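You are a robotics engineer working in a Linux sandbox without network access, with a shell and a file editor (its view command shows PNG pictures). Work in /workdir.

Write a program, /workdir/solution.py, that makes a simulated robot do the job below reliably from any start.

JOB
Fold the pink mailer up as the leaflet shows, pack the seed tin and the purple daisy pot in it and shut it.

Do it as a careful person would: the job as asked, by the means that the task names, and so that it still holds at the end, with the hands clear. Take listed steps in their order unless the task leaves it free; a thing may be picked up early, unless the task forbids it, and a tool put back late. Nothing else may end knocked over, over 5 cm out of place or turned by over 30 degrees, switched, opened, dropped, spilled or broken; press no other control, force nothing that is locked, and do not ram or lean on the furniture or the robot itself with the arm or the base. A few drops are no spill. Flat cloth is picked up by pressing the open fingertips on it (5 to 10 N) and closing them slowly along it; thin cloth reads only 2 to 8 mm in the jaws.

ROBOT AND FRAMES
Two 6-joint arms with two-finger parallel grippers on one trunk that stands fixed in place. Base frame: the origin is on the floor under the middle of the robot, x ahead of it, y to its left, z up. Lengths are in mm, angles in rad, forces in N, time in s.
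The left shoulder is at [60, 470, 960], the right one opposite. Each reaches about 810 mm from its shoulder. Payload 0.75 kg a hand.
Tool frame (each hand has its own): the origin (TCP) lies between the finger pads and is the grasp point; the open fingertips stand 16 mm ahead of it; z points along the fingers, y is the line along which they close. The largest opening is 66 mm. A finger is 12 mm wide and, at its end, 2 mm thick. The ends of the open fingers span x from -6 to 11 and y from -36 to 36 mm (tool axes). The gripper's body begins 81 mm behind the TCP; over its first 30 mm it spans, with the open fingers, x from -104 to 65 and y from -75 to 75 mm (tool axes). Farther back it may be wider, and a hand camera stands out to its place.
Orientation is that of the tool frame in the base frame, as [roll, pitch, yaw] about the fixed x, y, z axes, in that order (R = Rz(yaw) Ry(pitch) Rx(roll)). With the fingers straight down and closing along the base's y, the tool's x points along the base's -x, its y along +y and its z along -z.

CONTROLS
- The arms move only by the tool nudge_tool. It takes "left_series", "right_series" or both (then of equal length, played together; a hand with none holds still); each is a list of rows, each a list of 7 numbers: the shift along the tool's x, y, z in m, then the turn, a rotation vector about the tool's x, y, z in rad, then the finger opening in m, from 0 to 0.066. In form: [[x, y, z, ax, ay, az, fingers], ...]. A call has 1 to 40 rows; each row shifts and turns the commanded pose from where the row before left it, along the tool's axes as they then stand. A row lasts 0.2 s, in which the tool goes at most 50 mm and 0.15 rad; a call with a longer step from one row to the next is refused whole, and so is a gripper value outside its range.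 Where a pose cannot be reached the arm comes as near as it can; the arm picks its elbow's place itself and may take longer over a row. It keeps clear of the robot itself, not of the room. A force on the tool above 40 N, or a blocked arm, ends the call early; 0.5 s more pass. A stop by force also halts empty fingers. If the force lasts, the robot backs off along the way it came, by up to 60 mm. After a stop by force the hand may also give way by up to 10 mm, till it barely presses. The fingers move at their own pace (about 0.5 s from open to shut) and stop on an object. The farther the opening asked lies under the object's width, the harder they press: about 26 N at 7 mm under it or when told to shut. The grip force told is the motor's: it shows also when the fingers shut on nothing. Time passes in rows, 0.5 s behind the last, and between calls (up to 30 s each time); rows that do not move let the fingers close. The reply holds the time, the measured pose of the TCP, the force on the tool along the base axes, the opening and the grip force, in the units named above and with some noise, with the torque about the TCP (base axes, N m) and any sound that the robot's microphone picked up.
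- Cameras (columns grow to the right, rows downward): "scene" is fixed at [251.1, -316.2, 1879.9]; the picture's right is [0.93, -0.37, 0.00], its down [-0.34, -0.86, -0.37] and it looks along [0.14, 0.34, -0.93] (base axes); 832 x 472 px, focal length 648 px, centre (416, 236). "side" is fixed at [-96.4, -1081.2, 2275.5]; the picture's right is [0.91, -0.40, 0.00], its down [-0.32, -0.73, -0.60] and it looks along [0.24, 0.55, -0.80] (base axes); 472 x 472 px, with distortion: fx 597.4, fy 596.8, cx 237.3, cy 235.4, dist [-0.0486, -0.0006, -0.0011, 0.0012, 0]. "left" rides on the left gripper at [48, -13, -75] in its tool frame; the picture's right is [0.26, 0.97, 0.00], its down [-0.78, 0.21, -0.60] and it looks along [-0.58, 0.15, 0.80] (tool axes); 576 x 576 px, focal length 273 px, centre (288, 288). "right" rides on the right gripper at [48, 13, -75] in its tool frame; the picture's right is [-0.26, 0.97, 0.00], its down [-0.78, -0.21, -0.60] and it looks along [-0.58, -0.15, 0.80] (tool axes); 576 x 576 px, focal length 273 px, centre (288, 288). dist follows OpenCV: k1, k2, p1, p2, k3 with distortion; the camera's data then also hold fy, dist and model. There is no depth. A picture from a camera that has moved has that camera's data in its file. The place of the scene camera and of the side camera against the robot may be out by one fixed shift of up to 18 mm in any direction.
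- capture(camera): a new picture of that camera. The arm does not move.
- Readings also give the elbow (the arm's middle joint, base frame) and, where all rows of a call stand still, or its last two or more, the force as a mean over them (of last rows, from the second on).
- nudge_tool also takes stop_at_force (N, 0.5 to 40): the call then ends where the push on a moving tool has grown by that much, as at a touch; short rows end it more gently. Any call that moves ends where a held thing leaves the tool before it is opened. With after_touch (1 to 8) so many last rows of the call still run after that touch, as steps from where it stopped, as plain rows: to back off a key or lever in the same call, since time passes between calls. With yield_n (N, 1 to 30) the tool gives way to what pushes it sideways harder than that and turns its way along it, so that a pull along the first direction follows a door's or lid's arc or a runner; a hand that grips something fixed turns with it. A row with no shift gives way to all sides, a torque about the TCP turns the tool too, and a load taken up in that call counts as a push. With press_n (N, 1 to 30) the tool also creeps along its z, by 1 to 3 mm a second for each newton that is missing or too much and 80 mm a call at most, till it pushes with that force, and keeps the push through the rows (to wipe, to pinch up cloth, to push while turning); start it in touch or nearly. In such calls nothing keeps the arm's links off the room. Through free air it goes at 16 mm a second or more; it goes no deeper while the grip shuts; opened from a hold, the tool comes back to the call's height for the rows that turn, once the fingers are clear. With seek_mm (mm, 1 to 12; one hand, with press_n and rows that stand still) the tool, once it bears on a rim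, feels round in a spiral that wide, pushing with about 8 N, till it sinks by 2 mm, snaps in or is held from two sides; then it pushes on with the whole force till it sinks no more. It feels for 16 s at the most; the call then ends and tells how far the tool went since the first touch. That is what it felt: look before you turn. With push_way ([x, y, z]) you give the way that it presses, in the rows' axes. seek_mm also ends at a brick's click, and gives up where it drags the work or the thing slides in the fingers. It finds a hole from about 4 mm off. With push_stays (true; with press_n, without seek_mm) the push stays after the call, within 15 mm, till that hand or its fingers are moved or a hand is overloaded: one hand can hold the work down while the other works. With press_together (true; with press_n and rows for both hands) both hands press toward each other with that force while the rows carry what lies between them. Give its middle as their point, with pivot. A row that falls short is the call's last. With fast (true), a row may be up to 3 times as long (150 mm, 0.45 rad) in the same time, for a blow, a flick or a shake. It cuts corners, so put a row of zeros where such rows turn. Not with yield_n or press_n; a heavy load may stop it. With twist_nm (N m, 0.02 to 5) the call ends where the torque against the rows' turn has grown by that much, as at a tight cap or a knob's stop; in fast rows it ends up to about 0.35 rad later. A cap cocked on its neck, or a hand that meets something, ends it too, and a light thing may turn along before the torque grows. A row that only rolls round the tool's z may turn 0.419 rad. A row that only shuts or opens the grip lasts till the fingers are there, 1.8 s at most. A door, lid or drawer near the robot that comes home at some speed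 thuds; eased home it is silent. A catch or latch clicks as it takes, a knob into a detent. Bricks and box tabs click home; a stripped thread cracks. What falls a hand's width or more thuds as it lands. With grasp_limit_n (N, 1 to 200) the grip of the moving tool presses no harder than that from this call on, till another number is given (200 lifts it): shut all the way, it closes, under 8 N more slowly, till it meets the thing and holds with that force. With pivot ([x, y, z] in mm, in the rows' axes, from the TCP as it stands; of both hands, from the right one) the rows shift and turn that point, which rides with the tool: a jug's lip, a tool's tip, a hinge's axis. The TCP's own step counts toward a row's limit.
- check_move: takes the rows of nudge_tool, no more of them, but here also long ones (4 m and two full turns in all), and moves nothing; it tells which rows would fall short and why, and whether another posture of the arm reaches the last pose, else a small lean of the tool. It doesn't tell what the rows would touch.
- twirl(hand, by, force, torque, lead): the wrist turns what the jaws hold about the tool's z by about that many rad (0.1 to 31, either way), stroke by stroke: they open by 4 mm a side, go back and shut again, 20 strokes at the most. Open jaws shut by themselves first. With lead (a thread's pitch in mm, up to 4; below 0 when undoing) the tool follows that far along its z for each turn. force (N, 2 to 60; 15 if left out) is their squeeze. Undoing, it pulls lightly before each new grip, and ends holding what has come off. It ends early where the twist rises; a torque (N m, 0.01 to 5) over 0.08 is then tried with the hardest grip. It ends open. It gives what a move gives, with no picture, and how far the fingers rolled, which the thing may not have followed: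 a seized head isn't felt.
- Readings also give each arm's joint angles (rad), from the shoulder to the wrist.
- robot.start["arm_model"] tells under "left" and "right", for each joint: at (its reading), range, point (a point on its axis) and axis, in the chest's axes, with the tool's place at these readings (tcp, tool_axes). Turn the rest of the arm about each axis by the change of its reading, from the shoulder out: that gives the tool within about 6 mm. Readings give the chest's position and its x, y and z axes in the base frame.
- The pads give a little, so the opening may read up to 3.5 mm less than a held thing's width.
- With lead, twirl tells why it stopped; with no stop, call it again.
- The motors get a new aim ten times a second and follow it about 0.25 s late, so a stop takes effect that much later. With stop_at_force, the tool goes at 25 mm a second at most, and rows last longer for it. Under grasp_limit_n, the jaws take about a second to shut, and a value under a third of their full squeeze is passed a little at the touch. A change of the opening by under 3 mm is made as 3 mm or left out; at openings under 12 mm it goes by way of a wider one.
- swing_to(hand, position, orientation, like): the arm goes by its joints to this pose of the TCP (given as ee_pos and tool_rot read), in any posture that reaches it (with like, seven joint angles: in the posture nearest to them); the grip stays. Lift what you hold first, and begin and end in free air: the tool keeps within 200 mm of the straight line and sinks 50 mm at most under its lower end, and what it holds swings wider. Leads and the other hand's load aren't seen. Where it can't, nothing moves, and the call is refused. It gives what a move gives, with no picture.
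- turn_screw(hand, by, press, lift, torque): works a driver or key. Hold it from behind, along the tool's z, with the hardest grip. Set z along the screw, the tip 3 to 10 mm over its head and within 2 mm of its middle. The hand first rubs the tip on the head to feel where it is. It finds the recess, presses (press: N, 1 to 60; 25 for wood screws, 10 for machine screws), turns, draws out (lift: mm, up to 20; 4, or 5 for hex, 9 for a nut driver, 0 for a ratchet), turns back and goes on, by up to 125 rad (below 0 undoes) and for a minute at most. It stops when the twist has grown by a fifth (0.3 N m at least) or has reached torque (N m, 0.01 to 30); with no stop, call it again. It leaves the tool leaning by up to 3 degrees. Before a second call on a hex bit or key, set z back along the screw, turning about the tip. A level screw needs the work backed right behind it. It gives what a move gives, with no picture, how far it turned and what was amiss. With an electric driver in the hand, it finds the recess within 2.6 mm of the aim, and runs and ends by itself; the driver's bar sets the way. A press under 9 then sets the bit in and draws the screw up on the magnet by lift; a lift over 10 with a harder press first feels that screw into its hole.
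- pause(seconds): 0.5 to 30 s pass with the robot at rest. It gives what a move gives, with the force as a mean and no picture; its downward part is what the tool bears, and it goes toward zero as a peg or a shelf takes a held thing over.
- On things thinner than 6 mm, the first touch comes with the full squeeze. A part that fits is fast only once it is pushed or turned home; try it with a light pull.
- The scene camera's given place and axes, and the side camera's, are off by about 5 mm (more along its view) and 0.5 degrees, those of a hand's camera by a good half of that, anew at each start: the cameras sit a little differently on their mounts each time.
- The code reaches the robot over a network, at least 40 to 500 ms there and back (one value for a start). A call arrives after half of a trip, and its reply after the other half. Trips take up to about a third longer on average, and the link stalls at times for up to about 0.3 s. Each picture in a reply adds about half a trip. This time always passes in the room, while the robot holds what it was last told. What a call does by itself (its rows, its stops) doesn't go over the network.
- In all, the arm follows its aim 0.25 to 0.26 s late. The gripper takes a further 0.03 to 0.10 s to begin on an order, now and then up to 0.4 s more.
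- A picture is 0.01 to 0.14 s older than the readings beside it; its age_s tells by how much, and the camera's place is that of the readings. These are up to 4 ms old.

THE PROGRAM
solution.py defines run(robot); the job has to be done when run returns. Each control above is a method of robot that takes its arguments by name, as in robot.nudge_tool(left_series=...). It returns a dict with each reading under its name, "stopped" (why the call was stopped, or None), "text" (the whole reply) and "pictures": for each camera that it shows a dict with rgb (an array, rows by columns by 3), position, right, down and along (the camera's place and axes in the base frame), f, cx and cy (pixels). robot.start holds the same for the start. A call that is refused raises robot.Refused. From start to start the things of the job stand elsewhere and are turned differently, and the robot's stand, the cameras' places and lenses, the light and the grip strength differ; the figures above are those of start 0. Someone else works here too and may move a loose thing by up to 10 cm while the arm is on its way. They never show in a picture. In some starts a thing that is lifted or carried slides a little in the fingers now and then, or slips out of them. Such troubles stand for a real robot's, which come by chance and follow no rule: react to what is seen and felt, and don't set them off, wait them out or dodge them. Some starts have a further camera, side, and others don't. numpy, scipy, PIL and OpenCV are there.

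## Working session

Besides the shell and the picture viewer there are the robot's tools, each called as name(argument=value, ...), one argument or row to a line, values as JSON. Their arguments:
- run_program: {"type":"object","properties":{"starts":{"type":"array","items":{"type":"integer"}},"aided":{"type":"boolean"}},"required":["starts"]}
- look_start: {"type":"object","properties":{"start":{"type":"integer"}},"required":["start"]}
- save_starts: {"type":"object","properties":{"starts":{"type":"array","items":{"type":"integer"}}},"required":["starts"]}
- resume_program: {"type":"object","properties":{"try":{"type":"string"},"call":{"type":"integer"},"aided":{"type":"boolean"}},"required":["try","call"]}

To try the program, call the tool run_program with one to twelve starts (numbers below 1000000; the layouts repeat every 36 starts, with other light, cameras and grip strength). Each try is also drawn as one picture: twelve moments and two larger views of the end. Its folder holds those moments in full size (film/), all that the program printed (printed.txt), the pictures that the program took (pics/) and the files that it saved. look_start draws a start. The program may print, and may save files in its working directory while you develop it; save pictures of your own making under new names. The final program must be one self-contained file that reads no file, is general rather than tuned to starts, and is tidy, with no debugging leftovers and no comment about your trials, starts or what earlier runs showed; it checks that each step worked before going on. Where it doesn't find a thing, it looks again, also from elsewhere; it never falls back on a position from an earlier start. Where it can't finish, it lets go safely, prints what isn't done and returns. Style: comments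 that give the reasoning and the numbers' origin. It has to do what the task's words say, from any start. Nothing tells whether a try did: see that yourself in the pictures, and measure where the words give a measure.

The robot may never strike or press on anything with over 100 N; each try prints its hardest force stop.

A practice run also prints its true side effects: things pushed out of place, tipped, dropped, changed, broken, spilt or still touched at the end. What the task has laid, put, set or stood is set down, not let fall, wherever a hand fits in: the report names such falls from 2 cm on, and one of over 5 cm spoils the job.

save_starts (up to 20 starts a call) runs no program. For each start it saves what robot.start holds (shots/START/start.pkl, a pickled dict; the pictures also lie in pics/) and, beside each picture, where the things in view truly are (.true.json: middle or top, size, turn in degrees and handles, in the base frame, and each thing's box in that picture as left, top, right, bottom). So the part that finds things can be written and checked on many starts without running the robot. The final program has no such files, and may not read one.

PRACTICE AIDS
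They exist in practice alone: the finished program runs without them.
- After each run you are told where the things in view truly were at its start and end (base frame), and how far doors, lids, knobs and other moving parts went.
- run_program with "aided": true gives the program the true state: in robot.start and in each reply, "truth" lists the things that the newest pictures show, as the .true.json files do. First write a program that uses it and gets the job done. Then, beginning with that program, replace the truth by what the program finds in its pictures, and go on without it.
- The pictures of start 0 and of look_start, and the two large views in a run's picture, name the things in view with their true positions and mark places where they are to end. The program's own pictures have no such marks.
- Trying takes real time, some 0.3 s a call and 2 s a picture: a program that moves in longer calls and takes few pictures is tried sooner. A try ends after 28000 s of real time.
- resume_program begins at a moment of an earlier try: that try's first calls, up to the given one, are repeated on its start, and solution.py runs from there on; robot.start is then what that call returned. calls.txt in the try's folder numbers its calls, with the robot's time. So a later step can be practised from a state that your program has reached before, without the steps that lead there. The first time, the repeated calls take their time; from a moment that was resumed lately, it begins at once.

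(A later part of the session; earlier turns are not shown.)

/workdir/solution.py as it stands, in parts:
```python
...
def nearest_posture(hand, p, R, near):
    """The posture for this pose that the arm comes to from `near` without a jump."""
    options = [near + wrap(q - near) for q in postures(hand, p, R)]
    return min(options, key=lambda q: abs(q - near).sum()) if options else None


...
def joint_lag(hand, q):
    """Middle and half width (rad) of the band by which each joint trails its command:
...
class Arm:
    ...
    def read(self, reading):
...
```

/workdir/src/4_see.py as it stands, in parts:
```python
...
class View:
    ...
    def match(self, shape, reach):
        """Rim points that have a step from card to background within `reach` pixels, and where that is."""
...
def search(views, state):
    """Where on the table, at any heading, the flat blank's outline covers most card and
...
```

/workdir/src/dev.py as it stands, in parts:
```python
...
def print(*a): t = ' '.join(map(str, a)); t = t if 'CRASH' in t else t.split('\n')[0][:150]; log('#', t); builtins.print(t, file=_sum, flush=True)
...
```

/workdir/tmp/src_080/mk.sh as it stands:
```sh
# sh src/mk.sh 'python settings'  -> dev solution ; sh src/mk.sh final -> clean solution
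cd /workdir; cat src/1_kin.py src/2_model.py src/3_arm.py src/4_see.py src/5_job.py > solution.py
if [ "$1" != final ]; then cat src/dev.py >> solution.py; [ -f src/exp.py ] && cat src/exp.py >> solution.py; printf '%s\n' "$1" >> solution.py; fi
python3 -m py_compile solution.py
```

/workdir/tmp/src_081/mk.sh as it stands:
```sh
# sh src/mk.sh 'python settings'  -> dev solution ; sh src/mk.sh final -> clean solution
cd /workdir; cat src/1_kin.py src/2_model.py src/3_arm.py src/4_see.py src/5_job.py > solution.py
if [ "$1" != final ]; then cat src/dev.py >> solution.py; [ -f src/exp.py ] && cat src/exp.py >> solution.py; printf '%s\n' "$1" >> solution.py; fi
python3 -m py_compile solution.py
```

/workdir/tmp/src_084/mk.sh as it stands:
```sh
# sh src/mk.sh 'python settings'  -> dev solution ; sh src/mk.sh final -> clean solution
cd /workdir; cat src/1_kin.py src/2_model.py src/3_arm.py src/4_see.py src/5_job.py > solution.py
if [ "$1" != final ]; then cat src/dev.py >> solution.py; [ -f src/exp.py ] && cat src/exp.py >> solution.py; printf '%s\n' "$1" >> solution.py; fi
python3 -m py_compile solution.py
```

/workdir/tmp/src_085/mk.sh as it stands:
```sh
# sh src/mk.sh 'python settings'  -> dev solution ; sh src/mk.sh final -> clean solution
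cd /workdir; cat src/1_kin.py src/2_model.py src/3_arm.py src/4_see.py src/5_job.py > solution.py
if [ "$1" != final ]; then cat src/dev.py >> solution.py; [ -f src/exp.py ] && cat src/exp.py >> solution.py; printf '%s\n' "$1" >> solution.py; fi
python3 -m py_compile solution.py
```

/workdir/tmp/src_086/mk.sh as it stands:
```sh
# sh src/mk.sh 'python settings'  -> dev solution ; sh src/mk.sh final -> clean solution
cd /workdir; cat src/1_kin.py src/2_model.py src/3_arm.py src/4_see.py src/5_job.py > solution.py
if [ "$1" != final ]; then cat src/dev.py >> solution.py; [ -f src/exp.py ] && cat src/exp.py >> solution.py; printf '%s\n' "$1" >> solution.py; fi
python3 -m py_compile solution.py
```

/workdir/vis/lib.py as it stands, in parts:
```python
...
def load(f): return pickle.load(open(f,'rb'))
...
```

```bash
cd /workdir; cat > tmp/jm.py <<'E'
import pickle,numpy as np,sys
M={'__name__':'x'}; exec(open('solution.py').read(),M); globals().update({k:v for k,v in M.items() if k!='__name__'})
np.set_printoptions(precision=0,suppress=True,linewidth=200)
d='runs/086_start1109'; T=pickle.load(open(d+'/trace.pkl','rb')); c=pickle.load(open(d+'/c428.pkl','rb')); h='right'; a=c['arm'][h]
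print('c428 told-q',(a['q_told']-a['q'])*1000,'way',a['way'],'push',a['push'],'lag',[x*1000 for x in joint_lag(h,a['q'])])
for t in T:
    if 392<=t['n']<=446:
        p,R,w=t['hands'][h]; ax,o=t['frame']; p=o+ax@p; R=ax@R; Q,tt=a['seat']
        q=nearest_posture(h,Q.T@(p-tt),Q.T@R,t['q'][h]); print(t['n'],t['tag'].ljust(24),'aim',np.degrees(t['q'][h]),'err mrad',(q-t['q'][h])*1000)
d=pickle.load(open(d+'/look0435.pkl','rb')); print(np.degrees(d['hands'][h][3]))
E
python3 tmp/jm.py
```

```text
c428 told-q [  2.  11.  11.  -2.   3. -12.] way [ 1.  1. -1. -1. -1.  1.] push [  0.   0. -14.] lag [array([ -0., -22.,  -7.,   2.,   1.,   0.]), array([ 2., 16.,  8.,  4.,  4.,  3.])]
392 swing_lid.back_off       aim [  53.   37.   93. -151.  -32.  -59.] err mrad [ -0.   4. -11. -19.  -5.   4.]
396 fold_side.travel         aim [  53.   37.   93. -151.  -32.  -59.] err mrad [ -0.   4. -11. -20.  -4.   6.]
397 fold_side                aim [  53.   37.   93. -151.  -32.  -59.] err mrad [ -0.   4. -11. -20.  -4.   6.]
401 fold_side                aim [  50.   34.  102. -123.  -26.  -87.] err mrad [-1. -1.  3. -9.  1.  3.]
402 fold_side                aim [  50.   34.  102. -123.  -26.  -87.] err mrad [-8. -1.  7. -2.  3. -1.]
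403 fold_side                aim [  53.   37.   93. -151.  -32.  -59.] err mrad [ -7.   1.  -3. -10.  -6.  14.]
405 fold_side                aim [  53.   37.   93. -151.  -32.  -59.] err mrad [ -7.   1.  -3. -11.  -5.  14.]
406 fold_side                aim [  53.   37.   93. -151.  -32.  -59.] err mrad [ -7.   1.  -4. -12.  -7.  17.]
407 fold_side                aim [  53.   37.   93. -151.  -32.  -59.] err mrad [ -8.   2.  -5. -12.  -8.  18.]
411 fold_side                aim [  53.   37.   93. -151.  -32.  -59.] err mrad [ -6.   2.  -8. -17. -11.  19.]
412 fold_side                aim [  53.   37.   93. -151.  -32.  -59.] err mrad [ -7.   3.  -9. -15. -14.  16.]
413 fold_side                aim [  53.   37.   93. -151.  -32.  -59.] err mrad [ -2.   3.  -9. -12. -12.  11.]
414 fold_side                aim [  53.   37.   93. -151.  -32.  -59.] err mrad [ -4.   2.  -9. -16. -14.  15.]
415 fold_side                aim [  53.   37.   93. -151.  -32.  -59.] err mrad [ -4.   3.  -9. -16. -14.  14.]
416 fold_side.back_off       aim [  53.   37.   93. -151.  -32.  -59.] err mrad [ -4.   3.  -9. -16. -14.  14.]
420 grip.travel              aim [  53.   37.   93. -151.  -32.  -59.] err mrad [ -5.   3. -10. -16. -15.  14.]
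421 swing_lid.grip           aim [  53.   37.   93. -151.  -32.  -59.] err mrad [ -4.   3. -10. -18. -15.  18.]
422 grip.pinch               aim [  53.   37.   93. -151.  -32.  -59.] err mrad [ -6.   3. -10. -16. -14.  17.]
423 lean_lid.swing_lid       aim [  53.   37.   93. -151.  -32.  -59.] err mrad [ -5.   4. -11. -13. -15.   7.]
424 swing_lid.back_off       aim [  53.   37.   93. -151.  -32.  -59.] err mrad [ -4.   3. -11. -17. -15.  16.]
425 swing_lid.back_off       aim [  53.   37.   93. -151.  -32.  -59.] err mrad [ -4.   3. -11. -17. -15.  16.]
429 look.release             aim [  52.   30.   97. -153.  -35.  -57.] err mrad [ -8. -30.  -5.   3.   7.  25.]
436 hold_front.travel        aim [  25.   11.  106. -140.  -54.   93.] err mrad [ -9. -22.  -5.  12.  -1.   1.]
437 fold_side.hold_front     aim [  25.   11.  106. -140.  -54.   93.] err mrad [ -8. -22.  -5.  11.  -1.   1.]
438 fold_side.hold_front     aim [  25.   11.  106. -140.  -54.   93.] err mrad [ -8. -21.  -6.  11.  -2.   0.]
439 hold_front.pinch         aim [  25.   11.  106. -140.  -54.   93.] err mrad [ -8. -21.  -6.  11.  -3.   1.]
440 fold_side.hold_front     aim [  25.   11.  106. -140.  -54.   93.] err mrad [ -8. -21.  -6.  11.  -2.   1.]
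443 fold_side.travel         aim [  18.   30.  132.  110.   45. -154.] err mrad [  0.  -0.   8.  13.   9. -11.]
444 fold_side                aim [  19.   34.  131.  114.   45. -159.] err mrad [ 5.  1.  6.  2. -0. -4.]
[  24.   10.  106. -139.  -54.   93.]
```

```bash
cd /workdir; grep -H 'holds up' runs/0[678]*_start*/sum.txt runs/0[78]*_start*/printed.txt 2>/dev/null | cut -c6-140; echo; ls -d runs/0[678]*_start* | wc -l; python3 - <<'E'
import glob,re,numpy as np
by={}
for f in glob.glob('/workdir/runs/0[78]*_start*/out.txt'):
    for l in open(f):
        m=re.match(r'\d+ (\S*(?:travel|carry|pick|release|back_off|bear_down)) \|',l)
        if m and l.count('|')==1:
            e=re.search(r'e\[([-\d ]+)\]',l); by.setdefault(m[1].split('.')[-1],[]).append(np.linalg.norm(np.array(e[1].split(),float)))
for k,v in by.items(): print(k,len(v),np.percentile(v,[50,90,99,99.9,100]).round(1))
E
```

```text
077_start115/sum.txt:trying again to pack the seed tin: something holds up the left hand
086_start1109/sum.txt:trying again to fold the right side wall: something holds up the right hand
085_start1097/printed.txt:trying again to pack the seed tin: something holds up the right hand
085_start1109/printed.txt:trying again to pack the seed tin: something holds up the left hand

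123
travel 4206 [ 2.2  4.5  8.8 24.  36.4]
bear_down 2294 [ 1.7  3.7  7.4 19.8 35.3]
release 1385 [ 2.2  4.2 10.  38.1 44. ]
pick 429 [2.2 4.1 6.6 9.1 9.1]
back_off 1633 [ 2.2  4.2 10.4 32.1 33.4]
carry 739 [ 2.4  4.5  7.   8.5 10.6]
```

```bash
cd /workdir; sh src/mk.sh final; cp solution.py tmp/final_d.py; md5sum solution.py; diff tmp/final_c.py solution.py; awk 'length>128' solution.py | wc -l; cat > tmp/mon.sh <<'E'
for i in $(seq 1 110); do echo "$(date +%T) $(free -m | awk '/Mem/{print $3}') $(ps -eo rss,comm --sort=-rss | awk '/python/{printf "%d ", $1/1024}')"; sleep 20; done > /workdir/tmp/mon.txt
E
setsid nohup sh tmp/mon.sh >/dev/null 2>&1 &
```

```text
23b5389a96dd17a29f3777798b749265  solution.py
1057c1057
<             self.sightings.append((hand, arm.q, on_tool, self.arms.from_base(view.place, view.axes), view))
---
>             self.sightings.append((hand, arm.q, on_tool, self.arms.from_base(view.place, view.axes), picture))
1115,1119c1115,1121
<         views = [scene]
<         for _, _, _, (place, axes), view in self.sightings:
<             view.place, view.axes = self.arms.to_base(place, axes)
<             views.append(view)
<         votes = sum(from_above(view, 2 * view.table + np.minimum(view.evidence, 0)) for view in views)
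---
> 
>         def vote(view):
>             return from_above(view, 2 * view.table + np.minimum(view.evidence, 0))
> 
>         votes = vote(scene)
>         for _, _, _, pose, picture in self.sightings:       # one at a time, as a view takes ten times its picture's memory
>             votes += vote(View(picture, *self.arms.to_base(*pose)[::-1], (0, 0)))
0
```

run_program(
  starts=[3603,3606,3609,3612,3615,3618,3621,3624,3627,3632],
)

```text
start 3603: the program ran to its end; ended at 1430 s after 641 calls; force stops 0; side effects: none; picture: runs/087_start3603/film.png
truly, at the start (base frame, mm): pink mailer middle [367.0, 128.0, 741.0], turned -71.0 degrees; seed tin middle [412.0, -143.0, 749.0], turned -30.0 degrees; pink mailer inside top [371.0, 129.0, 743.0], turned -71.0 degrees; purple daisy pot middle [489.0, -4.0, 758.0], turned -99.0 degrees; pink mailer left outer wall middle [328.0, 237.0, 741.0], turned to -0.0 degrees (shut 90.0, open 0.0); pink mailer left back ear middle [413.0, 254.0, 741.0], turned to 0.0 degrees (shut 90.0, open 0.0); pink mailer back wall middle [449.0, 157.0, 741.0], turned to -0.0 degrees (shut 90.0, open 0.0); pink mailer left wall top middle [316.0, 271.0, 741.0], turned to 0.0 degrees (shut 90.0, open 0.0); pink mailer left front ear middle [252.0, 197.0, 741.0], turned to -0.0 degrees (shut 90.0, open 0.0); pink mailer front wall middle [286.0, 99.0, 741.0], turned to 0.0 degrees (shut 90.0, open 0.0); pink mailer left inner wall middle [305.0, 304.0, 741.0], turned to 0.0 degrees (shut 90.0, open 0.0); pink mailer left lid wing middle [497.0, 275.0, 741.0], turned to 0.0 degrees (shut 90.0, open 0.0); pink mailer lid middle [529.0, 185.0, 741.0], turned to -0.0 degrees (shut 90.0, open 0.0); pink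 mailer right back ear middle [482.0, 58.0, 741.0], turned to 0.0 degrees (shut 90.0, open 0.0); pink mailer right outer wall middle [406.0, 18.0, 741.0], turned to -0.0 degrees (shut 90.0, open 0.0); pink mailer right front ear middle [321.0, 1.0, 741.0], turned to -0.0 degrees (shut 90.0, open 0.0)
truly, at the end (base frame, mm): pink mailer middle [388.0, 14.0, 741.0], turned -93.0 degrees; seed tin middle [382.0, -2.0, 752.0], turned -41.0 degrees; pink mailer inside top [392.0, 14.0, 743.0], turned -93.0 degrees; purple daisy pot middle [408.0, 43.0, 761.0], turned -89.0 degrees; pink mailer right wall top middle [383.0, -66.0, 806.0], turned to 92.9 degrees (shut 90.0, open 0.0); pink mailer left wall top middle [392.0, 94.0, 806.0], turned to 93.7 degrees (shut 90.0, open 0.0); pink mailer right outer wall middle [383.0, -69.0, 774.0], turned to 89.6 degrees (shut 90.0, open 0.0); pink mailer right back ear middle [412.0, -68.0, 772.0], turned to 89.5 degrees (shut 90.0, open 0.0); pink mailer left outer wall middle [392.0, 97.0, 774.0], turned to 89.6 degrees (shut 90.0, open 0.0); pink mailer right lid wing middle [385.0, -57.0, 780.0], turned to 93.0 degrees (shut 90.0, open 0.0); pink mailer right inner wall middle [383.0, -62.0, 774.0], turned to 86.5 degrees (shut 90.0, open 0.0); pink mailer left lid wing middle [393.0, 84.0, 780.0], turned to 93.2 degrees (shut 90.0, open 0.0); pink mailer left inner wall middle [392.0, 90.0, 774.0], turned to 85.7 degrees (shut 90.0, open 0.0); pink mailer left back ear middle [421.0, 92.0, 772.0], turned to 89.9 degrees (shut 90.0, open 0.0); pink mailer left front ear middle [362.0, 96.0, 773.0], turned to 89.8 degrees (shut 90.0, open 0.0); pink mailer right front ear middle [352.0, -64.0, 773.0], turned to 89.6 degrees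 (shut 90.0, open 0.0)
truly, parts that move: pink mailer left outer wall turns from 90 (shut) to 0 (open) degrees: -0 at the start, -0.7 to 90.6 on the way, 89.6 at the end; pink mailer left back ear turns from 90 (shut) to 0 (open) degrees: 0 at the start, -17.3 to 172 on the way, 89.9 at the end; pink mailer back wall turns from 90 (shut) to 0 (open) degrees: -0 at the start, -0 to 149.2 on the way, 90.2 at the end; pink mailer left wall top turns from 90 (shut) to 0 (open) degrees: 0 at the start, 0 to 95.5 on the way, 93.7 at the end; pink mailer left front ear turns from 90 (shut) to 0 (open) degrees: -0 at the start, -10.8 to 172 on the way, 89.8 at the end; pink mailer front wall turns from 90 (shut) to 0 (open) degrees: 0 at the start, 0 to 143.2 on the way, 89.2 at the end; pink mailer left inner wall turns from 90 (shut) to 0 (open) degrees: 0 at the start, 0 to 109.7 on the way, 85.7 at the end; pink mailer left lid wing turns from 90 (shut) to 0 (open) degrees: 0 at the start, -3.3 to 172 on the way, 93.2 at the end
The mailer is folded, packed and shut.

start 3606: the program ran to its end; ended at 1389 s after 644 calls; force stops 0; side effects: none; picture: runs/087_start3606/film.png
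truly, at the start (base frame, mm): pink mailer middle [246.0, 59.0, 741.0], turned -86.0 degrees; seed tin middle [400.0, -194.0, 749.0], turned 24.0 degrees; pink mailer inside top [250.0, 60.0, 743.0], turned -86.0 degrees; purple daisy pot middle [528.0, -151.0, 758.0], turned -177.0 degrees; pink mailer right inner wall middle [260.0, -127.0, 741.0], turned to 0.0 degrees (shut 90.0, open 0.0); pink mailer right wall top middle [257.0, -92.0, 741.0], turned to 0.0 degrees (shut 90.0, open 0.0); pink mailer back wall middle [333.0, 66.0, 741.0], turned to -0.0 degrees (shut 90.0, open 0.0); pink mailer right back ear middle [338.0, -38.0, 741.0], turned to 0.0 degrees (shut 90.0, open 0.0); pink mailer left back ear middle [324.0, 169.0, 741.0], turned to 0.0 degrees (shut 90.0, open 0.0); pink mailer right outer wall middle [254.0, -56.0, 741.0], turned to -0.0 degrees (shut 90.0, open 0.0); pink mailer lid middle [417.0, 72.0, 741.0], turned to -0.0 degrees (shut 90.0, open 0.0); pink mailer left lid wing middle [410.0, 167.0, 741.0], turned to 0.0 degrees (shut 90.0, open 0.0); pink mailer right lid wing middle [424.0, -24.0, 741.0], turned to 0.0 degrees (shut 90.0, open 0.0); pink mailer left outer wall middle [238.0, 175.0, 741.0], turned to -0.0 degrees (shut 90.0, open 0.0); pink mailer left wall top middle [235.0, 211.0, 741.0], turned to 0.0 degrees (shut 90.0, open 0.0); pink mailer tuck flap middle [498.0, 77.0, 741.0], turned to -0.0 degrees (shut 90.0, open 0.0)
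truly, at the end (base frame, mm): pink mailer middle [384.0, 18.0, 741.0], turned -93.0 degrees; seed tin middle [379.0, 2.0, 752.0], turned 9.0 degrees; pink mailer inside top [388.0, 18.0, 743.0], turned -93.0 degrees; purple daisy pot middle [404.0, 45.0, 761.0], turned -167.0 degrees; pink mailer left wall top middle [388.0, 98.0, 806.0], turned to 92.9 degrees (shut 90.0, open 0.0); pink mailer right wall top middle [380.0, -62.0, 806.0], turned to 93.3 degrees (shut 90.0, open 0.0); pink mailer left outer wall middle [388.0, 102.0, 774.0], turned to 89.6 degrees (shut 90.0, open 0.0); pink mailer right outer wall middle [379.0, -65.0, 774.0], turned to 89.6 degrees (shut 90.0, open 0.0); pink mailer right back ear middle [409.0, -63.0, 772.0], turned to 89.5 degrees (shut 90.0, open 0.0); pink mailer left lid wing middle [389.0, 88.0, 780.0], turned to 94.0 degrees (shut 90.0, open 0.0); pink mailer left inner wall middle [388.0, 95.0, 774.0], turned to 86.4 degrees (shut 90.0, open 0.0); pink mailer right lid wing middle [381.0, -52.0, 780.0], turned to 94.1 degrees (shut 90.0, open 0.0); pink mailer left back ear middle [417.0, 97.0, 772.0], turned to 89.9 degrees (shut 90.0, open 0.0); pink mailer left front ear middle [357.0, 100.0, 773.0], turned to 90.0 degrees (shut 90.0, open 0.0); pink mailer right inner wall middle [380.0, -58.0, 774.0], turned to 86.0 degrees (shut 90.0, open 0.0); pink mailer right front ear middle [349.0, -60.0, 773.0], turned to 89.7 degrees (shut 90.0, open 0.0)
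truly, parts that move: pink mailer right inner wall turns from 90 (shut) to 0 (open) degrees: 0 at the start, 0 to 108.9 on the way, 86 at the end; pink mailer right wall top turns from 90 (shut) to 0 (open) degrees: 0 at the start, 0 to 99.1 on the way, 93.3 at the end; pink mailer back wall turns from 90 (shut) to 0 (open) degrees: -0 at the start, -0 to 148.1 on the way, 89.7 at the end; pink mailer right back ear turns from 90 (shut) to 0 (open) degrees: 0 at the start, -25.6 to 172 on the way, 89.5 at the end; pink mailer left back ear turns from 90 (shut) to 0 (open) degrees: 0 at the start, -15.3 to 172 on the way, 89.9 at the end; pink mailer right outer wall turns from 90 (shut) to 0 (open) degrees: -0 at the start, -0.1 to 90.5 on the way, 89.6 at the end; pink mailer lid turns from 90 (shut) to 0 (open) degrees: -0 at the start, -11.1 to 91.4 on the way, 91.3 at the end; pink mailer left lid wing turns from 90 (shut) to 0 (open) degrees: 0 at the start, -4.1 to 172 on the way, 94 at the end
trying again to move the purple daisy pot aside: the purple daisy pot is not in the jaws
The mailer is folded, packed and shut.

start 3609: the program ran to its end; ended at 1326 s after 676 calls; force stops 0; side effects: none; picture: runs/087_start3609/film.png
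truly, at the start (base frame, mm): pink mailer middle [346.0, 169.0, 741.0], turned -55.0 degrees; seed tin middle [329.0, -59.0, 749.0], turned -116.0 degrees; pink mailer inside top [349.0, 171.0, 743.0], turned -55.0 degrees; purple daisy pot middle [543.0, -61.0, 758.0], turned -2.0 degrees; pink mailer left back ear middle [355.0, 302.0, 741.0], turned to 0.0 degrees (shut 90.0, open 0.0); pink mailer left lid wing middle [430.0, 346.0, 741.0], turned to 0.0 degrees (shut 90.0, open 0.0); pink mailer back wall middle [416.0, 219.0, 741.0], turned to -0.0 degrees (shut 90.0, open 0.0); pink mailer lid middle [485.0, 268.0, 741.0], turned to -0.0 degrees (shut 90.0, open 0.0); pink mailer left outer wall middle [279.0, 263.0, 741.0], turned to -0.0 degrees (shut 90.0, open 0.0); pink mailer left wall top middle [258.0, 293.0, 741.0], turned to 0.0 degrees (shut 90.0, open 0.0); pink mailer left inner wall middle [237.0, 321.0, 741.0], turned to 0.0 degrees (shut 90.0, open 0.0); pink mailer tuck flap middle [552.0, 314.0, 741.0], turned to -0.0 degrees (shut 90.0, open 0.0); pink mailer right front ear middle [336.0, 35.0, 741.0], turned to -0.0 degrees (shut 90.0, open 0.0); pink mailer right lid wing middle [541.0, 189.0, 741.0], turned to 0.0 degrees (shut 90.0, open 0.0); pink mailer right back ear middle [475.0, 133.0, 741.0], turned to 0.0 degrees (shut 90.0, open 0.0); pink mailer left front ear middle [216.0, 204.0, 741.0], turned to -0.0 degrees (shut 90.0, open 0.0)
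truly, at the end (base frame, mm): pink mailer middle [382.0, 18.0, 741.0], turned -91.0 degrees; seed tin middle [377.0, 2.0, 752.0], turned -126.0 degrees; purple daisy pot middle [402.0, 45.0, 761.0], turned 3.0 degrees; pink mailer right wall top middle [381.0, -62.0, 806.0], turned to 93.3 degrees (shut 90.0, open 0.0); pink mailer left wall top middle [383.0, 98.0, 806.0], turned to 93.0 degrees (shut 90.0, open 0.0); pink mailer right outer wall middle [381.0, -65.0, 774.0], turned to 89.6 degrees (shut 90.0, open 0.0); pink mailer left outer wall middle [383.0, 102.0, 774.0], turned to 89.6 degrees (shut 90.0, open 0.0); pink mailer right lid wing middle [382.0, -53.0, 780.0], turned to 92.7 degrees (shut 90.0, open 0.0); pink mailer right back ear middle [410.0, -62.0, 772.0], turned to 89.5 degrees (shut 90.0, open 0.0); pink mailer right inner wall middle [381.0, -58.0, 774.0], turned to 86.0 degrees (shut 90.0, open 0.0); pink mailer left lid wing middle [384.0, 89.0, 780.0], turned to 93.7 degrees (shut 90.0, open 0.0); pink mailer left back ear middle [412.0, 98.0, 772.0], turned to 90.0 degrees (shut 90.0, open 0.0); pink mailer left inner wall middle [383.0, 95.0, 774.0], turned to 86.4 degrees (shut 90.0, open 0.0); pink mailer right front ear middle [350.0, -61.0, 773.0], turned to 89.9 degrees (shut 90.0, open 0.0); pink mailer left front ear middle [353.0, 99.0, 773.0], turned to 90.0 degrees (shut 90.0, open 0.0); pink mailer lid middle [382.0, 18.0, 804.0], turned to 91.3 degrees (shut 90.0, open 0.0)
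truly, parts that move: pink mailer left back ear turns from 90 (shut) to 0 (open) degrees: 0 at the start, -16.3 to 172 on the way, 90 at the end; pink mailer left lid wing turns from 90 (shut) to 0 (open) degrees: 0 at the start, -3.4 to 172 on the way, 93.7 at the end; pink mailer back wall turns from 90 (shut) to 0 (open) degrees: -0 at the start, -0 to 148 on the way, 90 at the end; pink mailer lid turns from 90 (shut) to 0 (open) degrees: -0 at the start, -9.1 to 91.4 on the way, 91.3 at the end; pink mailer left outer wall turns from 90 (shut) to 0 (open) degrees: -0 at the start, -0 to 90.7 on the way, 89.6 at the end; pink mailer left wall top turns from 90 (shut) to 0 (open) degrees: 0 at the start, 0 to 94.2 on the way, 93 at the end; pink mailer left inner wall turns from 90 (shut) to 0 (open) degrees: 0 at the start, 0 to 109.7 on the way, 86.4 at the end; pink mailer tuck flap turns from 90 (shut) to 0 (open) degrees: -0 at the start, -0 to 110.6 on the way, 88.3 at the end
trying again to pack the purple daisy pot: the purple daisy pot is not in the jaws
The mailer is folded, packed and shut.

start 3612: the program ran to its end; ended at 1075 s after 620 calls; force stops 0; side effects: none; picture: runs/087_start3612/film.png
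truly, at the start (base frame, mm): pink mailer middle [301.0, 15.0, 741.0], turned -87.0 degrees; seed tin middle [578.0, -105.0, 749.0], turned -116.0 degrees; pink mailer inside top [305.0, 15.0, 743.0], turned -87.0 degrees; purple daisy pot middle [452.0, -187.0, 758.0], turned -37.0 degrees; pink mailer right inner wall middle [312.0, -172.0, 741.0], turned to 0.0 degrees (shut 90.0, open 0.0); pink mailer right wall top middle [309.0, -137.0, 741.0], turned to 0.0 degrees (shut 90.0, open 0.0); pink mailer right outer wall middle [307.0, -101.0, 741.0], turned to -0.0 degrees (shut 90.0, open 0.0); pink mailer right back ear middle [392.0, -84.0, 741.0], turned to 0.0 degrees (shut 90.0, open 0.0); pink mailer left outer wall middle [294.0, 131.0, 741.0], turned to -0.0 degrees (shut 90.0, open 0.0); pink mailer left back ear middle [379.0, 124.0, 741.0], turned to 0.0 degrees (shut 90.0, open 0.0); pink mailer left wall top middle [292.0, 167.0, 741.0], turned to 0.0 degrees (shut 90.0, open 0.0); pink mailer left inner wall middle [290.0, 202.0, 741.0], turned to 0.0 degrees (shut 90.0, open 0.0); pink mailer right lid wing middle [477.0, -71.0, 741.0], turned to 0.0 degrees (shut 90.0, open 0.0); pink mailer back wall middle [387.0, 20.0, 741.0], turned to -0.0 degrees (shut 90.0, open 0.0); pink mailer right front ear middle [222.0, -94.0, 741.0], turned to -0.0 degrees (shut 90.0, open 0.0); pink mailer left front ear middle [210.0, 114.0, 741.0], turned to -0.0 degrees (shut 90.0, open 0.0)
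truly, at the end (base frame, mm): pink mailer middle [382.0, 11.0, 741.0], turned -91.0 degrees; seed tin middle [376.0, -8.0, 752.0], turned -125.0 degrees; pink mailer inside top [386.0, 11.0, 743.0], turned -91.0 degrees; purple daisy pot middle [403.0, 37.0, 761.0], turned -29.0 degrees; pink mailer left wall top middle [382.0, 91.0, 806.0], turned to 92.9 degrees (shut 90.0, open 0.0); pink mailer right wall top middle [381.0, -69.0, 806.0], turned to 92.9 degrees (shut 90.0, open 0.0); pink mailer left outer wall middle [383.0, 94.0, 774.0], turned to 89.6 degrees (shut 90.0, open 0.0); pink mailer right outer wall middle [381.0, -73.0, 774.0], turned to 89.6 degrees (shut 90.0, open 0.0); pink mailer left lid wing middle [384.0, 82.0, 780.0], turned to 91.2 degrees (shut 90.0, open 0.0); pink mailer left back ear middle [412.0, 91.0, 772.0], turned to 89.5 degrees (shut 90.0, open 0.0); pink mailer right lid wing middle [382.0, -61.0, 780.0], turned to 91.6 degrees (shut 90.0, open 0.0); pink mailer left inner wall middle [382.0, 87.0, 774.0], turned to 86.4 degrees (shut 90.0, open 0.0); pink mailer right back ear middle [410.0, -70.0, 772.0], turned to 89.5 degrees (shut 90.0, open 0.0); pink mailer right inner wall middle [381.0, -66.0, 774.0], turned to 86.5 degrees (shut 90.0, open 0.0); pink mailer left front ear middle [352.0, 91.0, 773.0], turned to 89.5 degrees (shut 90.0, open 0.0); pink mailer right front ear middle [350.0, -69.0, 773.0], turned to 89.5 degrees (shut 90.0, open 0.0)
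truly, parts that move: pink mailer right inner wall turns from 90 (shut) to 0 (open) degrees: 0 at the start, 0 to 109.3 on the way, 86.5 at the end; pink mailer right wall top turns from 90 (shut) to 0 (open) degrees: 0 at the start, 0 to 99.1 on the way, 92.9 at the end; pink mailer right outer wall turns from 90 (shut) to 0 (open) degrees: -0 at the start, -0.7 to 90.4 on the way, 89.6 at the end; pink mailer right back ear turns from 90 (shut) to 0 (open) degrees: 0 at the start, -25.7 to 172 on the way, 89.5 at the end; pink mailer left outer wall turns from 90 (shut) to 0 (open) degrees: -0 at the start, -0 to 90.5 on the way, 89.6 at the end; pink mailer left back ear turns from 90 (shut) to 0 (open) degrees: 0 at the start, -16 to 172 on the way, 89.5 at the end; pink mailer left wall top turns from 90 (shut) to 0 (open) degrees: 0 at the start, 0 to 94.1 on the way, 92.9 at the end; pink mailer left inner wall turns from 90 (shut) to 0 (open) degrees: 0 at the start, 0 to 109.6 on the way, 86.4 at the end
The mailer is folded, packed and shut.

start 3615: the program ran to its end; ended at 1194 s after 621 calls; force stops 0; side effects: none; picture: runs/087_start3615/film.png
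truly, at the start (base frame, mm): pink mailer middle [274.0, -14.0, 741.0], turned -107.0 degrees; seed tin middle [485.0, -225.0, 749.0], turned -66.0 degrees; pink mailer inside top [278.0, -15.0, 743.0], turned -107.0 degrees; purple daisy pot middle [383.0, -258.0, 758.0], turned -4.0 degrees; pink mailer left back ear middle [386.0, 59.0, 741.0], turned to 0.0 degrees (shut 90.0, open 0.0); pink mailer back wall middle [356.0, -40.0, 741.0], turned to -0.0 degrees (shut 90.0, open 0.0); pink mailer left outer wall middle [308.0, 96.0, 741.0], turned to -0.0 degrees (shut 90.0, open 0.0); pink mailer left wall top middle [319.0, 131.0, 741.0], turned to 0.0 degrees (shut 90.0, open 0.0); pink mailer left lid wing middle [466.0, 26.0, 741.0], turned to 0.0 degrees (shut 90.0, open 0.0); pink mailer lid middle [437.0, -65.0, 741.0], turned to -0.0 degrees (shut 90.0, open 0.0); pink mailer left inner wall middle [330.0, 164.0, 741.0], turned to 0.0 degrees (shut 90.0, open 0.0); pink mailer left front ear middle [224.0, 110.0, 741.0], turned to -0.0 degrees (shut 90.0, open 0.0); pink mailer front wall middle [192.0, 12.0, 741.0], turned to 0.0 degrees (shut 90.0, open 0.0); pink mailer right back ear middle [324.0, -139.0, 741.0], turned to 0.0 degrees (shut 90.0, open 0.0); pink mailer right lid wing middle [409.0, -157.0, 741.0], turned to 0.0 degrees (shut 90.0, open 0.0); pink mailer right outer wall middle [239.0, -125.0, 741.0], turned to -0.0 degrees (shut 90.0, open 0.0)
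truly, at the end (base frame, mm): pink mailer middle [397.0, 14.0, 741.0], turned -91.0 degrees; seed tin middle [392.0, -3.0, 752.0], turned -77.0 degrees; pink mailer inside top [401.0, 14.0, 743.0], turned -91.0 degrees; purple daisy pot middle [414.0, 43.0, 761.0], turned 5.0 degrees; pink mailer right wall top middle [396.0, -66.0, 806.0], turned to 93.2 degrees (shut 90.0, open 0.0); pink mailer left wall top middle [399.0, 94.0, 806.0], turned to 93.5 degrees (shut 90.0, open 0.0); pink mailer right outer wall middle [396.0, -70.0, 774.0], turned to 89.6 degrees (shut 90.0, open 0.0); pink mailer right back ear middle [425.0, -67.0, 772.0], turned to 89.5 degrees (shut 90.0, open 0.0); pink mailer right lid wing middle [397.0, -57.0, 780.0], turned to 93.3 degrees (shut 90.0, open 0.0); pink mailer right inner wall middle [396.0, -62.0, 774.0], turned to 86.2 degrees (shut 90.0, open 0.0); pink mailer left outer wall middle [399.0, 97.0, 774.0], turned to 89.6 degrees (shut 90.0, open 0.0); pink mailer right front ear middle [365.0, -66.0, 773.0], turned to 89.5 degrees (shut 90.0, open 0.0); pink mailer left back ear middle [428.0, 93.0, 772.0], turned to 89.5 degrees (shut 90.0, open 0.0); pink mailer left lid wing middle [400.0, 84.0, 780.0], turned to 93.8 degrees (shut 90.0, open 0.0); pink mailer left inner wall middle [399.0, 90.0, 774.0], turned to 85.9 degrees (shut 90.0, open 0.0); pink mailer left front ear middle [368.0, 95.0, 773.0], turned to 89.5 degrees (shut 90.0, open 0.0)
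truly, parts that move: pink mailer left back ear turns from 90 (shut) to 0 (open) degrees: 0 at the start, -17.3 to 172 on the way, 89.5 at the end; pink mailer back wall turns from 90 (shut) to 0 (open) degrees: -0 at the start, -0 to 149.7 on the way, 91.2 at the end; pink mailer left outer wall turns from 90 (shut) to 0 (open) degrees: -0 at the start, -0.1 to 90.8 on the way, 89.6 at the end; pink mailer left wall top turns from 90 (shut) to 0 (open) degrees: 0 at the start, 0 to 94.9 on the way, 93.5 at the end; pink mailer left lid wing turns from 90 (shut) to 0 (open) degrees: 0 at the start, -3.3 to 172 on the way, 93.8 at the end; pink mailer lid turns from 90 (shut) to 0 (open) degrees: -0 at the start, -9.6 to 91.4 on the way, 91.3 at the end; pink mailer left inner wall turns from 90 (shut) to 0 (open) degrees: 0 at the start, 0 to 109.5 on the way, 85.9 at the end; pink mailer left front ear turns from 90 (shut) to 0 (open) degrees: -0 at the start, -10.5 to 172 on the way, 89.5 at the end
The mailer is folded, packed and shut.

start 3618: the program ran to its end; ended at 1098 s after 599 calls; force stops 0; side effects: none; picture: runs/087_start3618/film.png
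truly, at the start (base frame, mm): pink mailer middle [236.0, 3.0, 741.0], turned -98.0 degrees; seed tin middle [274.0, -280.0, 749.0], turned 0.0 degrees; pink mailer inside top [240.0, 3.0, 743.0], turned -98.0 degrees; purple daisy pot middle [469.0, -247.0, 758.0], turned 94.0 degrees; pink mailer back wall middle [322.0, -9.0, 741.0], turned to -0.0 degrees (shut 90.0, open 0.0); pink mailer left back ear middle [336.0, 94.0, 741.0], turned to 0.0 degrees (shut 90.0, open 0.0); pink mailer lid middle [406.0, -21.0, 741.0], turned to -0.0 degrees (shut 90.0, open 0.0); pink mailer left lid wing middle [420.0, 73.0, 741.0], turned to 0.0 degrees (shut 90.0, open 0.0); pink mailer left outer wall middle [253.0, 118.0, 741.0], turned to -0.0 degrees (shut 90.0, open 0.0); pink mailer right back ear middle [306.0, -112.0, 741.0], turned to 0.0 degrees (shut 90.0, open 0.0); pink mailer right lid wing middle [392.0, -116.0, 741.0], turned to 0.0 degrees (shut 90.0, open 0.0); pink mailer tuck flap middle [486.0, -33.0, 741.0], turned to -0.0 degrees (shut 90.0, open 0.0); pink mailer left wall top middle [258.0, 154.0, 741.0], turned to 0.0 degrees (shut 90.0, open 0.0); pink mailer left inner wall middle [263.0, 188.0, 741.0], turned to 0.0 degrees (shut 90.0, open 0.0); pink mailer right outer wall middle [220.0, -111.0, 741.0], turned to -0.0 degrees (shut 90.0, open 0.0); pink mailer front wall middle [151.0, 16.0, 741.0], turned to 0.0 degrees (shut 90.0, open 0.0)
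truly, at the end (base frame, mm): pink mailer middle [383.0, 18.0, 741.0], turned -92.0 degrees; seed tin middle [382.0, -1.0, 752.0], turned -18.0 degrees; pink mailer inside top [387.0, 18.0, 743.0], turned -92.0 degrees; purple daisy pot middle [404.0, 43.0, 761.0], turned 100.0 degrees; pink mailer right lid wing middle [424.0, -72.0, 861.0], turned to 45.9 degrees (shut 90.0, open 0.0); pink mailer left lid wing middle [429.0, 105.0, 861.0], turned to 47.0 degrees (shut 90.0, open 0.0); pink mailer left wall top middle [386.0, 98.0, 806.0], turned to 93.1 degrees (shut 90.0, open 0.0); pink mailer right wall top middle [381.0, -62.0, 807.0], turned to 90.3 degrees (shut 90.0, open 0.0); pink mailer left outer wall middle [386.0, 101.0, 774.0], turned to 89.6 degrees (shut 90.0, open 0.0); pink mailer tuck flap middle [425.0, 17.0, 925.0], turned to 66.5 degrees (shut 90.0, open 0.0); pink mailer right outer wall middle [381.0, -66.0, 774.0], turned to 89.6 degrees (shut 90.0, open 0.0); pink mailer left back ear middle [416.0, 97.0, 773.0], turned to 89.5 degrees (shut 90.0, open 0.0); pink mailer left inner wall middle [386.0, 94.0, 774.0], turned to 86.3 degrees (shut 90.0, open 0.0); pink mailer right back ear middle [411.0, -63.0, 773.0], turned to 90.0 degrees (shut 90.0, open 0.0); pink mailer right inner wall middle [381.0, -58.0, 775.0], turned to 89.1 degrees (shut 90.0, open 0.0); pink mailer left front ear middle [356.0, 99.0, 773.0], turned to 89.5 degrees (shut 90.0, open 0.0)
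truly, parts that move: pink mailer back wall turns from 90 (shut) to 0 (open) degrees: -0 at the start, -0 to 150.3 on the way, 90 at the end; pink mailer left back ear turns from 90 (shut) to 0 (open) degrees: 0 at the start, -19.1 to 172 on the way, 89.5 at the end; pink mailer lid turns from 90 (shut) to 0 (open) degrees: -0 at the start, -8.1 to 1.9 on the way, -6.9 at the end; pink mailer left lid wing turns from 90 (shut) to 0 (open) degrees: 0 at the start, -3.5 to 50.7 on the way, 47 at the end; pink mailer left outer wall turns from 90 (shut) to 0 (open) degrees: -0 at the start, -0 to 90.4 on the way, 89.6 at the end; pink mailer right back ear turns from 90 (shut) to 0 (open) degrees: 0 at the start, -31.7 to 172 on the way, 90 at the end; pink mailer right lid wing turns from 90 (shut) to 0 (open) degrees: 0 at the start, 0 to 49.1 on the way, 45.9 at the end; pink mailer tuck flap turns from 90 (shut) to 0 (open) degrees: -0 at the start, -0.4 to 78.2 on the way, 66.5 at the end
trying again to fold the left lid wing: the mailer is not in sight, or not in any shape that it should have
trying again to fold the left lid wing: the mailer is not in sight, or not in any shape that it should have
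trying again to fold the left lid wing: the mailer is not in sight, or not in any shape that it should have
trying again to fold the left lid wing: the mailer is not in sight, or not in any shape that it should have
trying again to fold the left lid wing: the mailer is not in sight, or not in any shape that it should have
trying again to fold the left lid wing: the mailer is not in sight, or not in any shape that it should have
Not done: could not fold the left lid wing, nor do what comes after it.
The hands may not be clear: the mailer is not in sight, or not in any shape that it should have

start 3621: the program ran to its end; ended at 1283 s after 622 calls; force stops 0; side effects: none; picture: runs/087_start3621/film.png
truly, at the start (base frame, mm): pink mailer middle [344.0, 72.0, 741.0], turned -89.0 degrees; seed tin middle [460.0, -129.0, 749.0], turned 55.0 degrees; pink mailer inside top [348.0, 72.0, 743.0], turned -89.0 degrees; purple daisy pot middle [611.0, -109.0, 758.0], turned -142.0 degrees; pink mailer right inner wall middle [347.0, -116.0, 741.0], turned to 0.0 degrees (shut 90.0, open 0.0); pink mailer right wall top middle [346.0, -80.0, 741.0], turned to 0.0 degrees (shut 90.0, open 0.0); pink mailer right outer wall middle [345.0, -44.0, 741.0], turned to -0.0 degrees (shut 90.0, open 0.0); pink mailer left outer wall middle [342.0, 187.0, 741.0], turned to -0.0 degrees (shut 90.0, open 0.0); pink mailer front wall middle [258.0, 70.0, 741.0], turned to -0.0 degrees (shut 90.0, open 0.0); pink mailer right back ear middle [430.0, -31.0, 741.0], turned to 0.0 degrees (shut 90.0, open 0.0); pink mailer back wall middle [430.0, 73.0, 741.0], turned to -0.0 degrees (shut 90.0, open 0.0); pink mailer left front ear middle [257.0,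 174.0, 741.0], turned to -0.0 degrees (shut 90.0, open 0.0); pink mailer left back ear middle [427.0, 177.0, 741.0], turned to 0.0 degrees (shut 90.0, open 0.0); pink mailer left wall top middle [341.0, 223.0, 741.0], turned to 0.0 degrees (shut 90.0, open 0.0); pink mailer left inner wall middle [341.0, 259.0, 741.0], turned to 0.0 degrees (shut 90.0, open 0.0); pink mailer right lid wing middle [517.0, -22.0, 741.0], turned to 0.0 degrees (shut 90.0, open 0.0)
truly, at the end (base frame, mm): pink mailer middle [394.0, 24.0, 741.0], turned -91.0 degrees; seed tin middle [391.0, 8.0, 752.0], turned 45.0 degrees; pink mailer inside top [398.0, 24.0, 743.0], turned -91.0 degrees; purple daisy pot middle [414.0, 53.0, 761.0], turned -144.0 degrees; pink mailer right wall top middle [393.0, -56.0, 806.0], turned to 93.0 degrees (shut 90.0, open 0.0); pink mailer left wall top middle [395.0, 104.0, 806.0], turned to 93.2 degrees (shut 90.0, open 0.0); pink mailer right outer wall middle [392.0, -59.0, 774.0], turned to 89.6 degrees (shut 90.0, open 0.0); pink mailer left outer wall middle [395.0, 108.0, 774.0], turned to 89.6 degrees (shut 90.0, open 0.0); pink mailer right back ear middle [422.0, -56.0, 772.0], turned to 89.8 degrees (shut 90.0, open 0.0); pink mailer right lid wing middle [394.0, -46.0, 780.0], turned to 93.6 degrees (shut 90.0, open 0.0); pink mailer left lid wing middle [396.0, 95.0, 780.0], turned to 92.5 degrees (shut 90.0, open 0.0); pink mailer right inner wall middle [393.0, -52.0, 774.0], turned to 86.4 degrees (shut 90.0, open 0.0); pink mailer left back ear middle [424.0, 104.0, 772.0], turned to 89.8 degrees (shut 90.0, open 0.0); pink mailer left inner wall middle [395.0, 100.0, 774.0], turned to 86.2 degrees (shut 90.0, open 0.0); pink mailer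 right front ear middle [362.0, -56.0, 773.0], turned to 89.5 degrees (shut 90.0, open 0.0); pink mailer left front ear middle [364.0, 104.0, 773.0], turned to 89.9 degrees (shut 90.0, open 0.0)
truly, parts that move: pink mailer right inner wall turns from 90 (shut) to 0 (open) degrees: 0 at the start, 0 to 109.7 on the way, 86.4 at the end; pink mailer right wall top turns from 90 (shut) to 0 (open) degrees: 0 at the start, 0 to 98.7 on the way, 93 at the end; pink mailer right outer wall turns from 90 (shut) to 0 (open) degrees: -0 at the start, -0.1 to 90.5 on the way, 89.6 at the end; pink mailer left outer wall turns from 90 (shut) to 0 (open) degrees: -0 at the start, -0.6 to 90.7 on the way, 89.6 at the end; pink mailer front wall turns from 90 (shut) to 0 (open) degrees: -0 at the start, -0 to 143.8 on the way, 89.2 at the end; pink mailer right back ear turns from 90 (shut) to 0 (open) degrees: 0 at the start, -30.3 to 172 on the way, 89.8 at the end; pink mailer back wall turns from 90 (shut) to 0 (open) degrees: -0 at the start, -0 to 149.9 on the way, 91.2 at the end; pink mailer left front ear turns from 90 (shut) to 0 (open) degrees: -0 at the start, -12 to 172 on the way, 89.9 at the end
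The mailer is folded, packed and shut.

start 3624: the program ran to its end; ended at 1357 s after 634 calls; force stops 0; side effects: none; picture: runs/087_start3624/film.png
truly, at the start (base frame, mm): pink mailer middle [331.0, 73.0, 741.0], turned -95.0 degrees; seed tin middle [602.0, -224.0, 749.0], turned -99.0 degrees; pink mailer inside top [335.0, 72.0, 743.0], turned -95.0 degrees; purple daisy pot middle [503.0, -117.0, 758.0], turned -157.0 degrees; pink mailer left outer wall middle [341.0, 188.0, 741.0], turned to -0.0 degrees (shut 90.0, open 0.0); pink mailer left front ear middle [256.0, 183.0, 741.0], turned to -0.0 degrees (shut 90.0, open 0.0); pink mailer left wall top middle [344.0, 224.0, 741.0], turned to 0.0 degrees (shut 90.0, open 0.0); pink mailer front wall middle [245.0, 80.0, 741.0], turned to 0.0 degrees (shut 90.0, open 0.0); pink mailer left back ear middle [425.0, 169.0, 741.0], turned to 0.0 degrees (shut 90.0, open 0.0); pink mailer left inner wall middle [348.0, 259.0, 741.0], turned to 0.0 degrees (shut 90.0, open 0.0); pink mailer back wall middle [418.0, 65.0, 741.0], turned to -0.0 degrees (shut 90.0, open 0.0); pink mailer left lid wing middle [510.0, 153.0, 741.0], turned to 0.0 degrees (shut 90.0, open 0.0); pink mailer right outer wall middle [321.0, -43.0, 741.0], turned to -0.0 degrees (shut 90.0, open 0.0); pink mailer right front ear middle [237.0, -23.0, 741.0], turned to -0.0 degrees (shut 90.0, open 0.0); pink mailer lid middle [502.0, 58.0, 741.0], turned to -0.0 degrees (shut 90.0, open 0.0); pink mailer right back ear middle [407.0, -38.0, 741.0], turned to 0.0 degrees (shut 90.0, open 0.0)
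truly, at the end (base frame, mm): pink mailer middle [385.0, 14.0, 741.0], turned -93.0 degrees; seed tin middle [378.0, -5.0, 752.0], turned -110.0 degrees; pink mailer inside top [389.0, 14.0, 743.0], turned -93.0 degrees; purple daisy pot middle [406.0, 40.0, 761.0], turned -149.0 degrees; pink mailer right wall top middle [381.0, -66.0, 806.0], turned to 93.2 degrees (shut 90.0, open 0.0); pink mailer left wall top middle [389.0, 94.0, 806.0], turned to 92.9 degrees (shut 90.0, open 0.0); pink mailer right outer wall middle [380.0, -70.0, 774.0], turned to 89.6 degrees (shut 90.0, open 0.0); pink mailer right back ear middle [410.0, -68.0, 772.0], turned to 89.5 degrees (shut 90.0, open 0.0); pink mailer right lid wing middle [382.0, -57.0, 780.0], turned to 94.0 degrees (shut 90.0, open 0.0); pink mailer left outer wall middle [389.0, 97.0, 774.0], turned to 89.6 degrees (shut 90.0, open 0.0); pink mailer right inner wall middle [381.0, -63.0, 774.0], turned to 86.1 degrees (shut 90.0, open 0.0); pink mailer left lid wing middle [390.0, 84.0, 780.0], turned to 94.4 degrees (shut 90.0, open 0.0); pink mailer left inner wall middle [389.0, 90.0, 774.0], turned to 86.5 degrees (shut 90.0, open 0.0); pink mailer left back ear middle [419.0, 92.0, 772.0], turned to 90.0 degrees (shut 90.0, open 0.0); pink mailer right front ear middle [350.0, -65.0, 773.0], turned to 89.9 degrees (shut 90.0, open 0.0); pink mailer left front ear middle [359.0, 95.0, 773.0], turned to 90.0 degrees (shut 90.0, open 0.0)
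truly, parts that move: pink mailer left outer wall turns from 90 (shut) to 0 (open) degrees: -0 at the start, -0 to 90.7 on the way, 89.6 at the end; pink mailer left front ear turns from 90 (shut) to 0 (open) degrees: -0 at the start, -18 to 172 on the way, 90 at the end; pink mailer left wall top turns from 90 (shut) to 0 (open) degrees: 0 at the start, 0 to 94.1 on the way, 92.9 at the end; pink mailer front wall turns from 90 (shut) to 0 (open) degrees: 0 at the start, 0 to 146.1 on the way, 89.2 at the end; pink mailer left back ear turns from 90 (shut) to 0 (open) degrees: 0 at the start, -20.7 to 172 on the way, 90 at the end; pink mailer left inner wall turns from 90 (shut) to 0 (open) degrees: 0 at the start, 0 to 111.4 on the way, 86.5 at the end; pink mailer back wall turns from 90 (shut) to 0 (open) degrees: -0 at the start, -0 to 150.9 on the way, 91 at the end; pink mailer left lid wing turns from 90 (shut) to 0 (open) degrees: 0 at the start, -3.9 to 172 on the way, 94.4 at the end
The mailer is folded, packed and shut.

start 3627: the program ran to its end; ended at 1201 s after 644 calls; force stops 0; side effects: none; picture: runs/087_start3627/film.png
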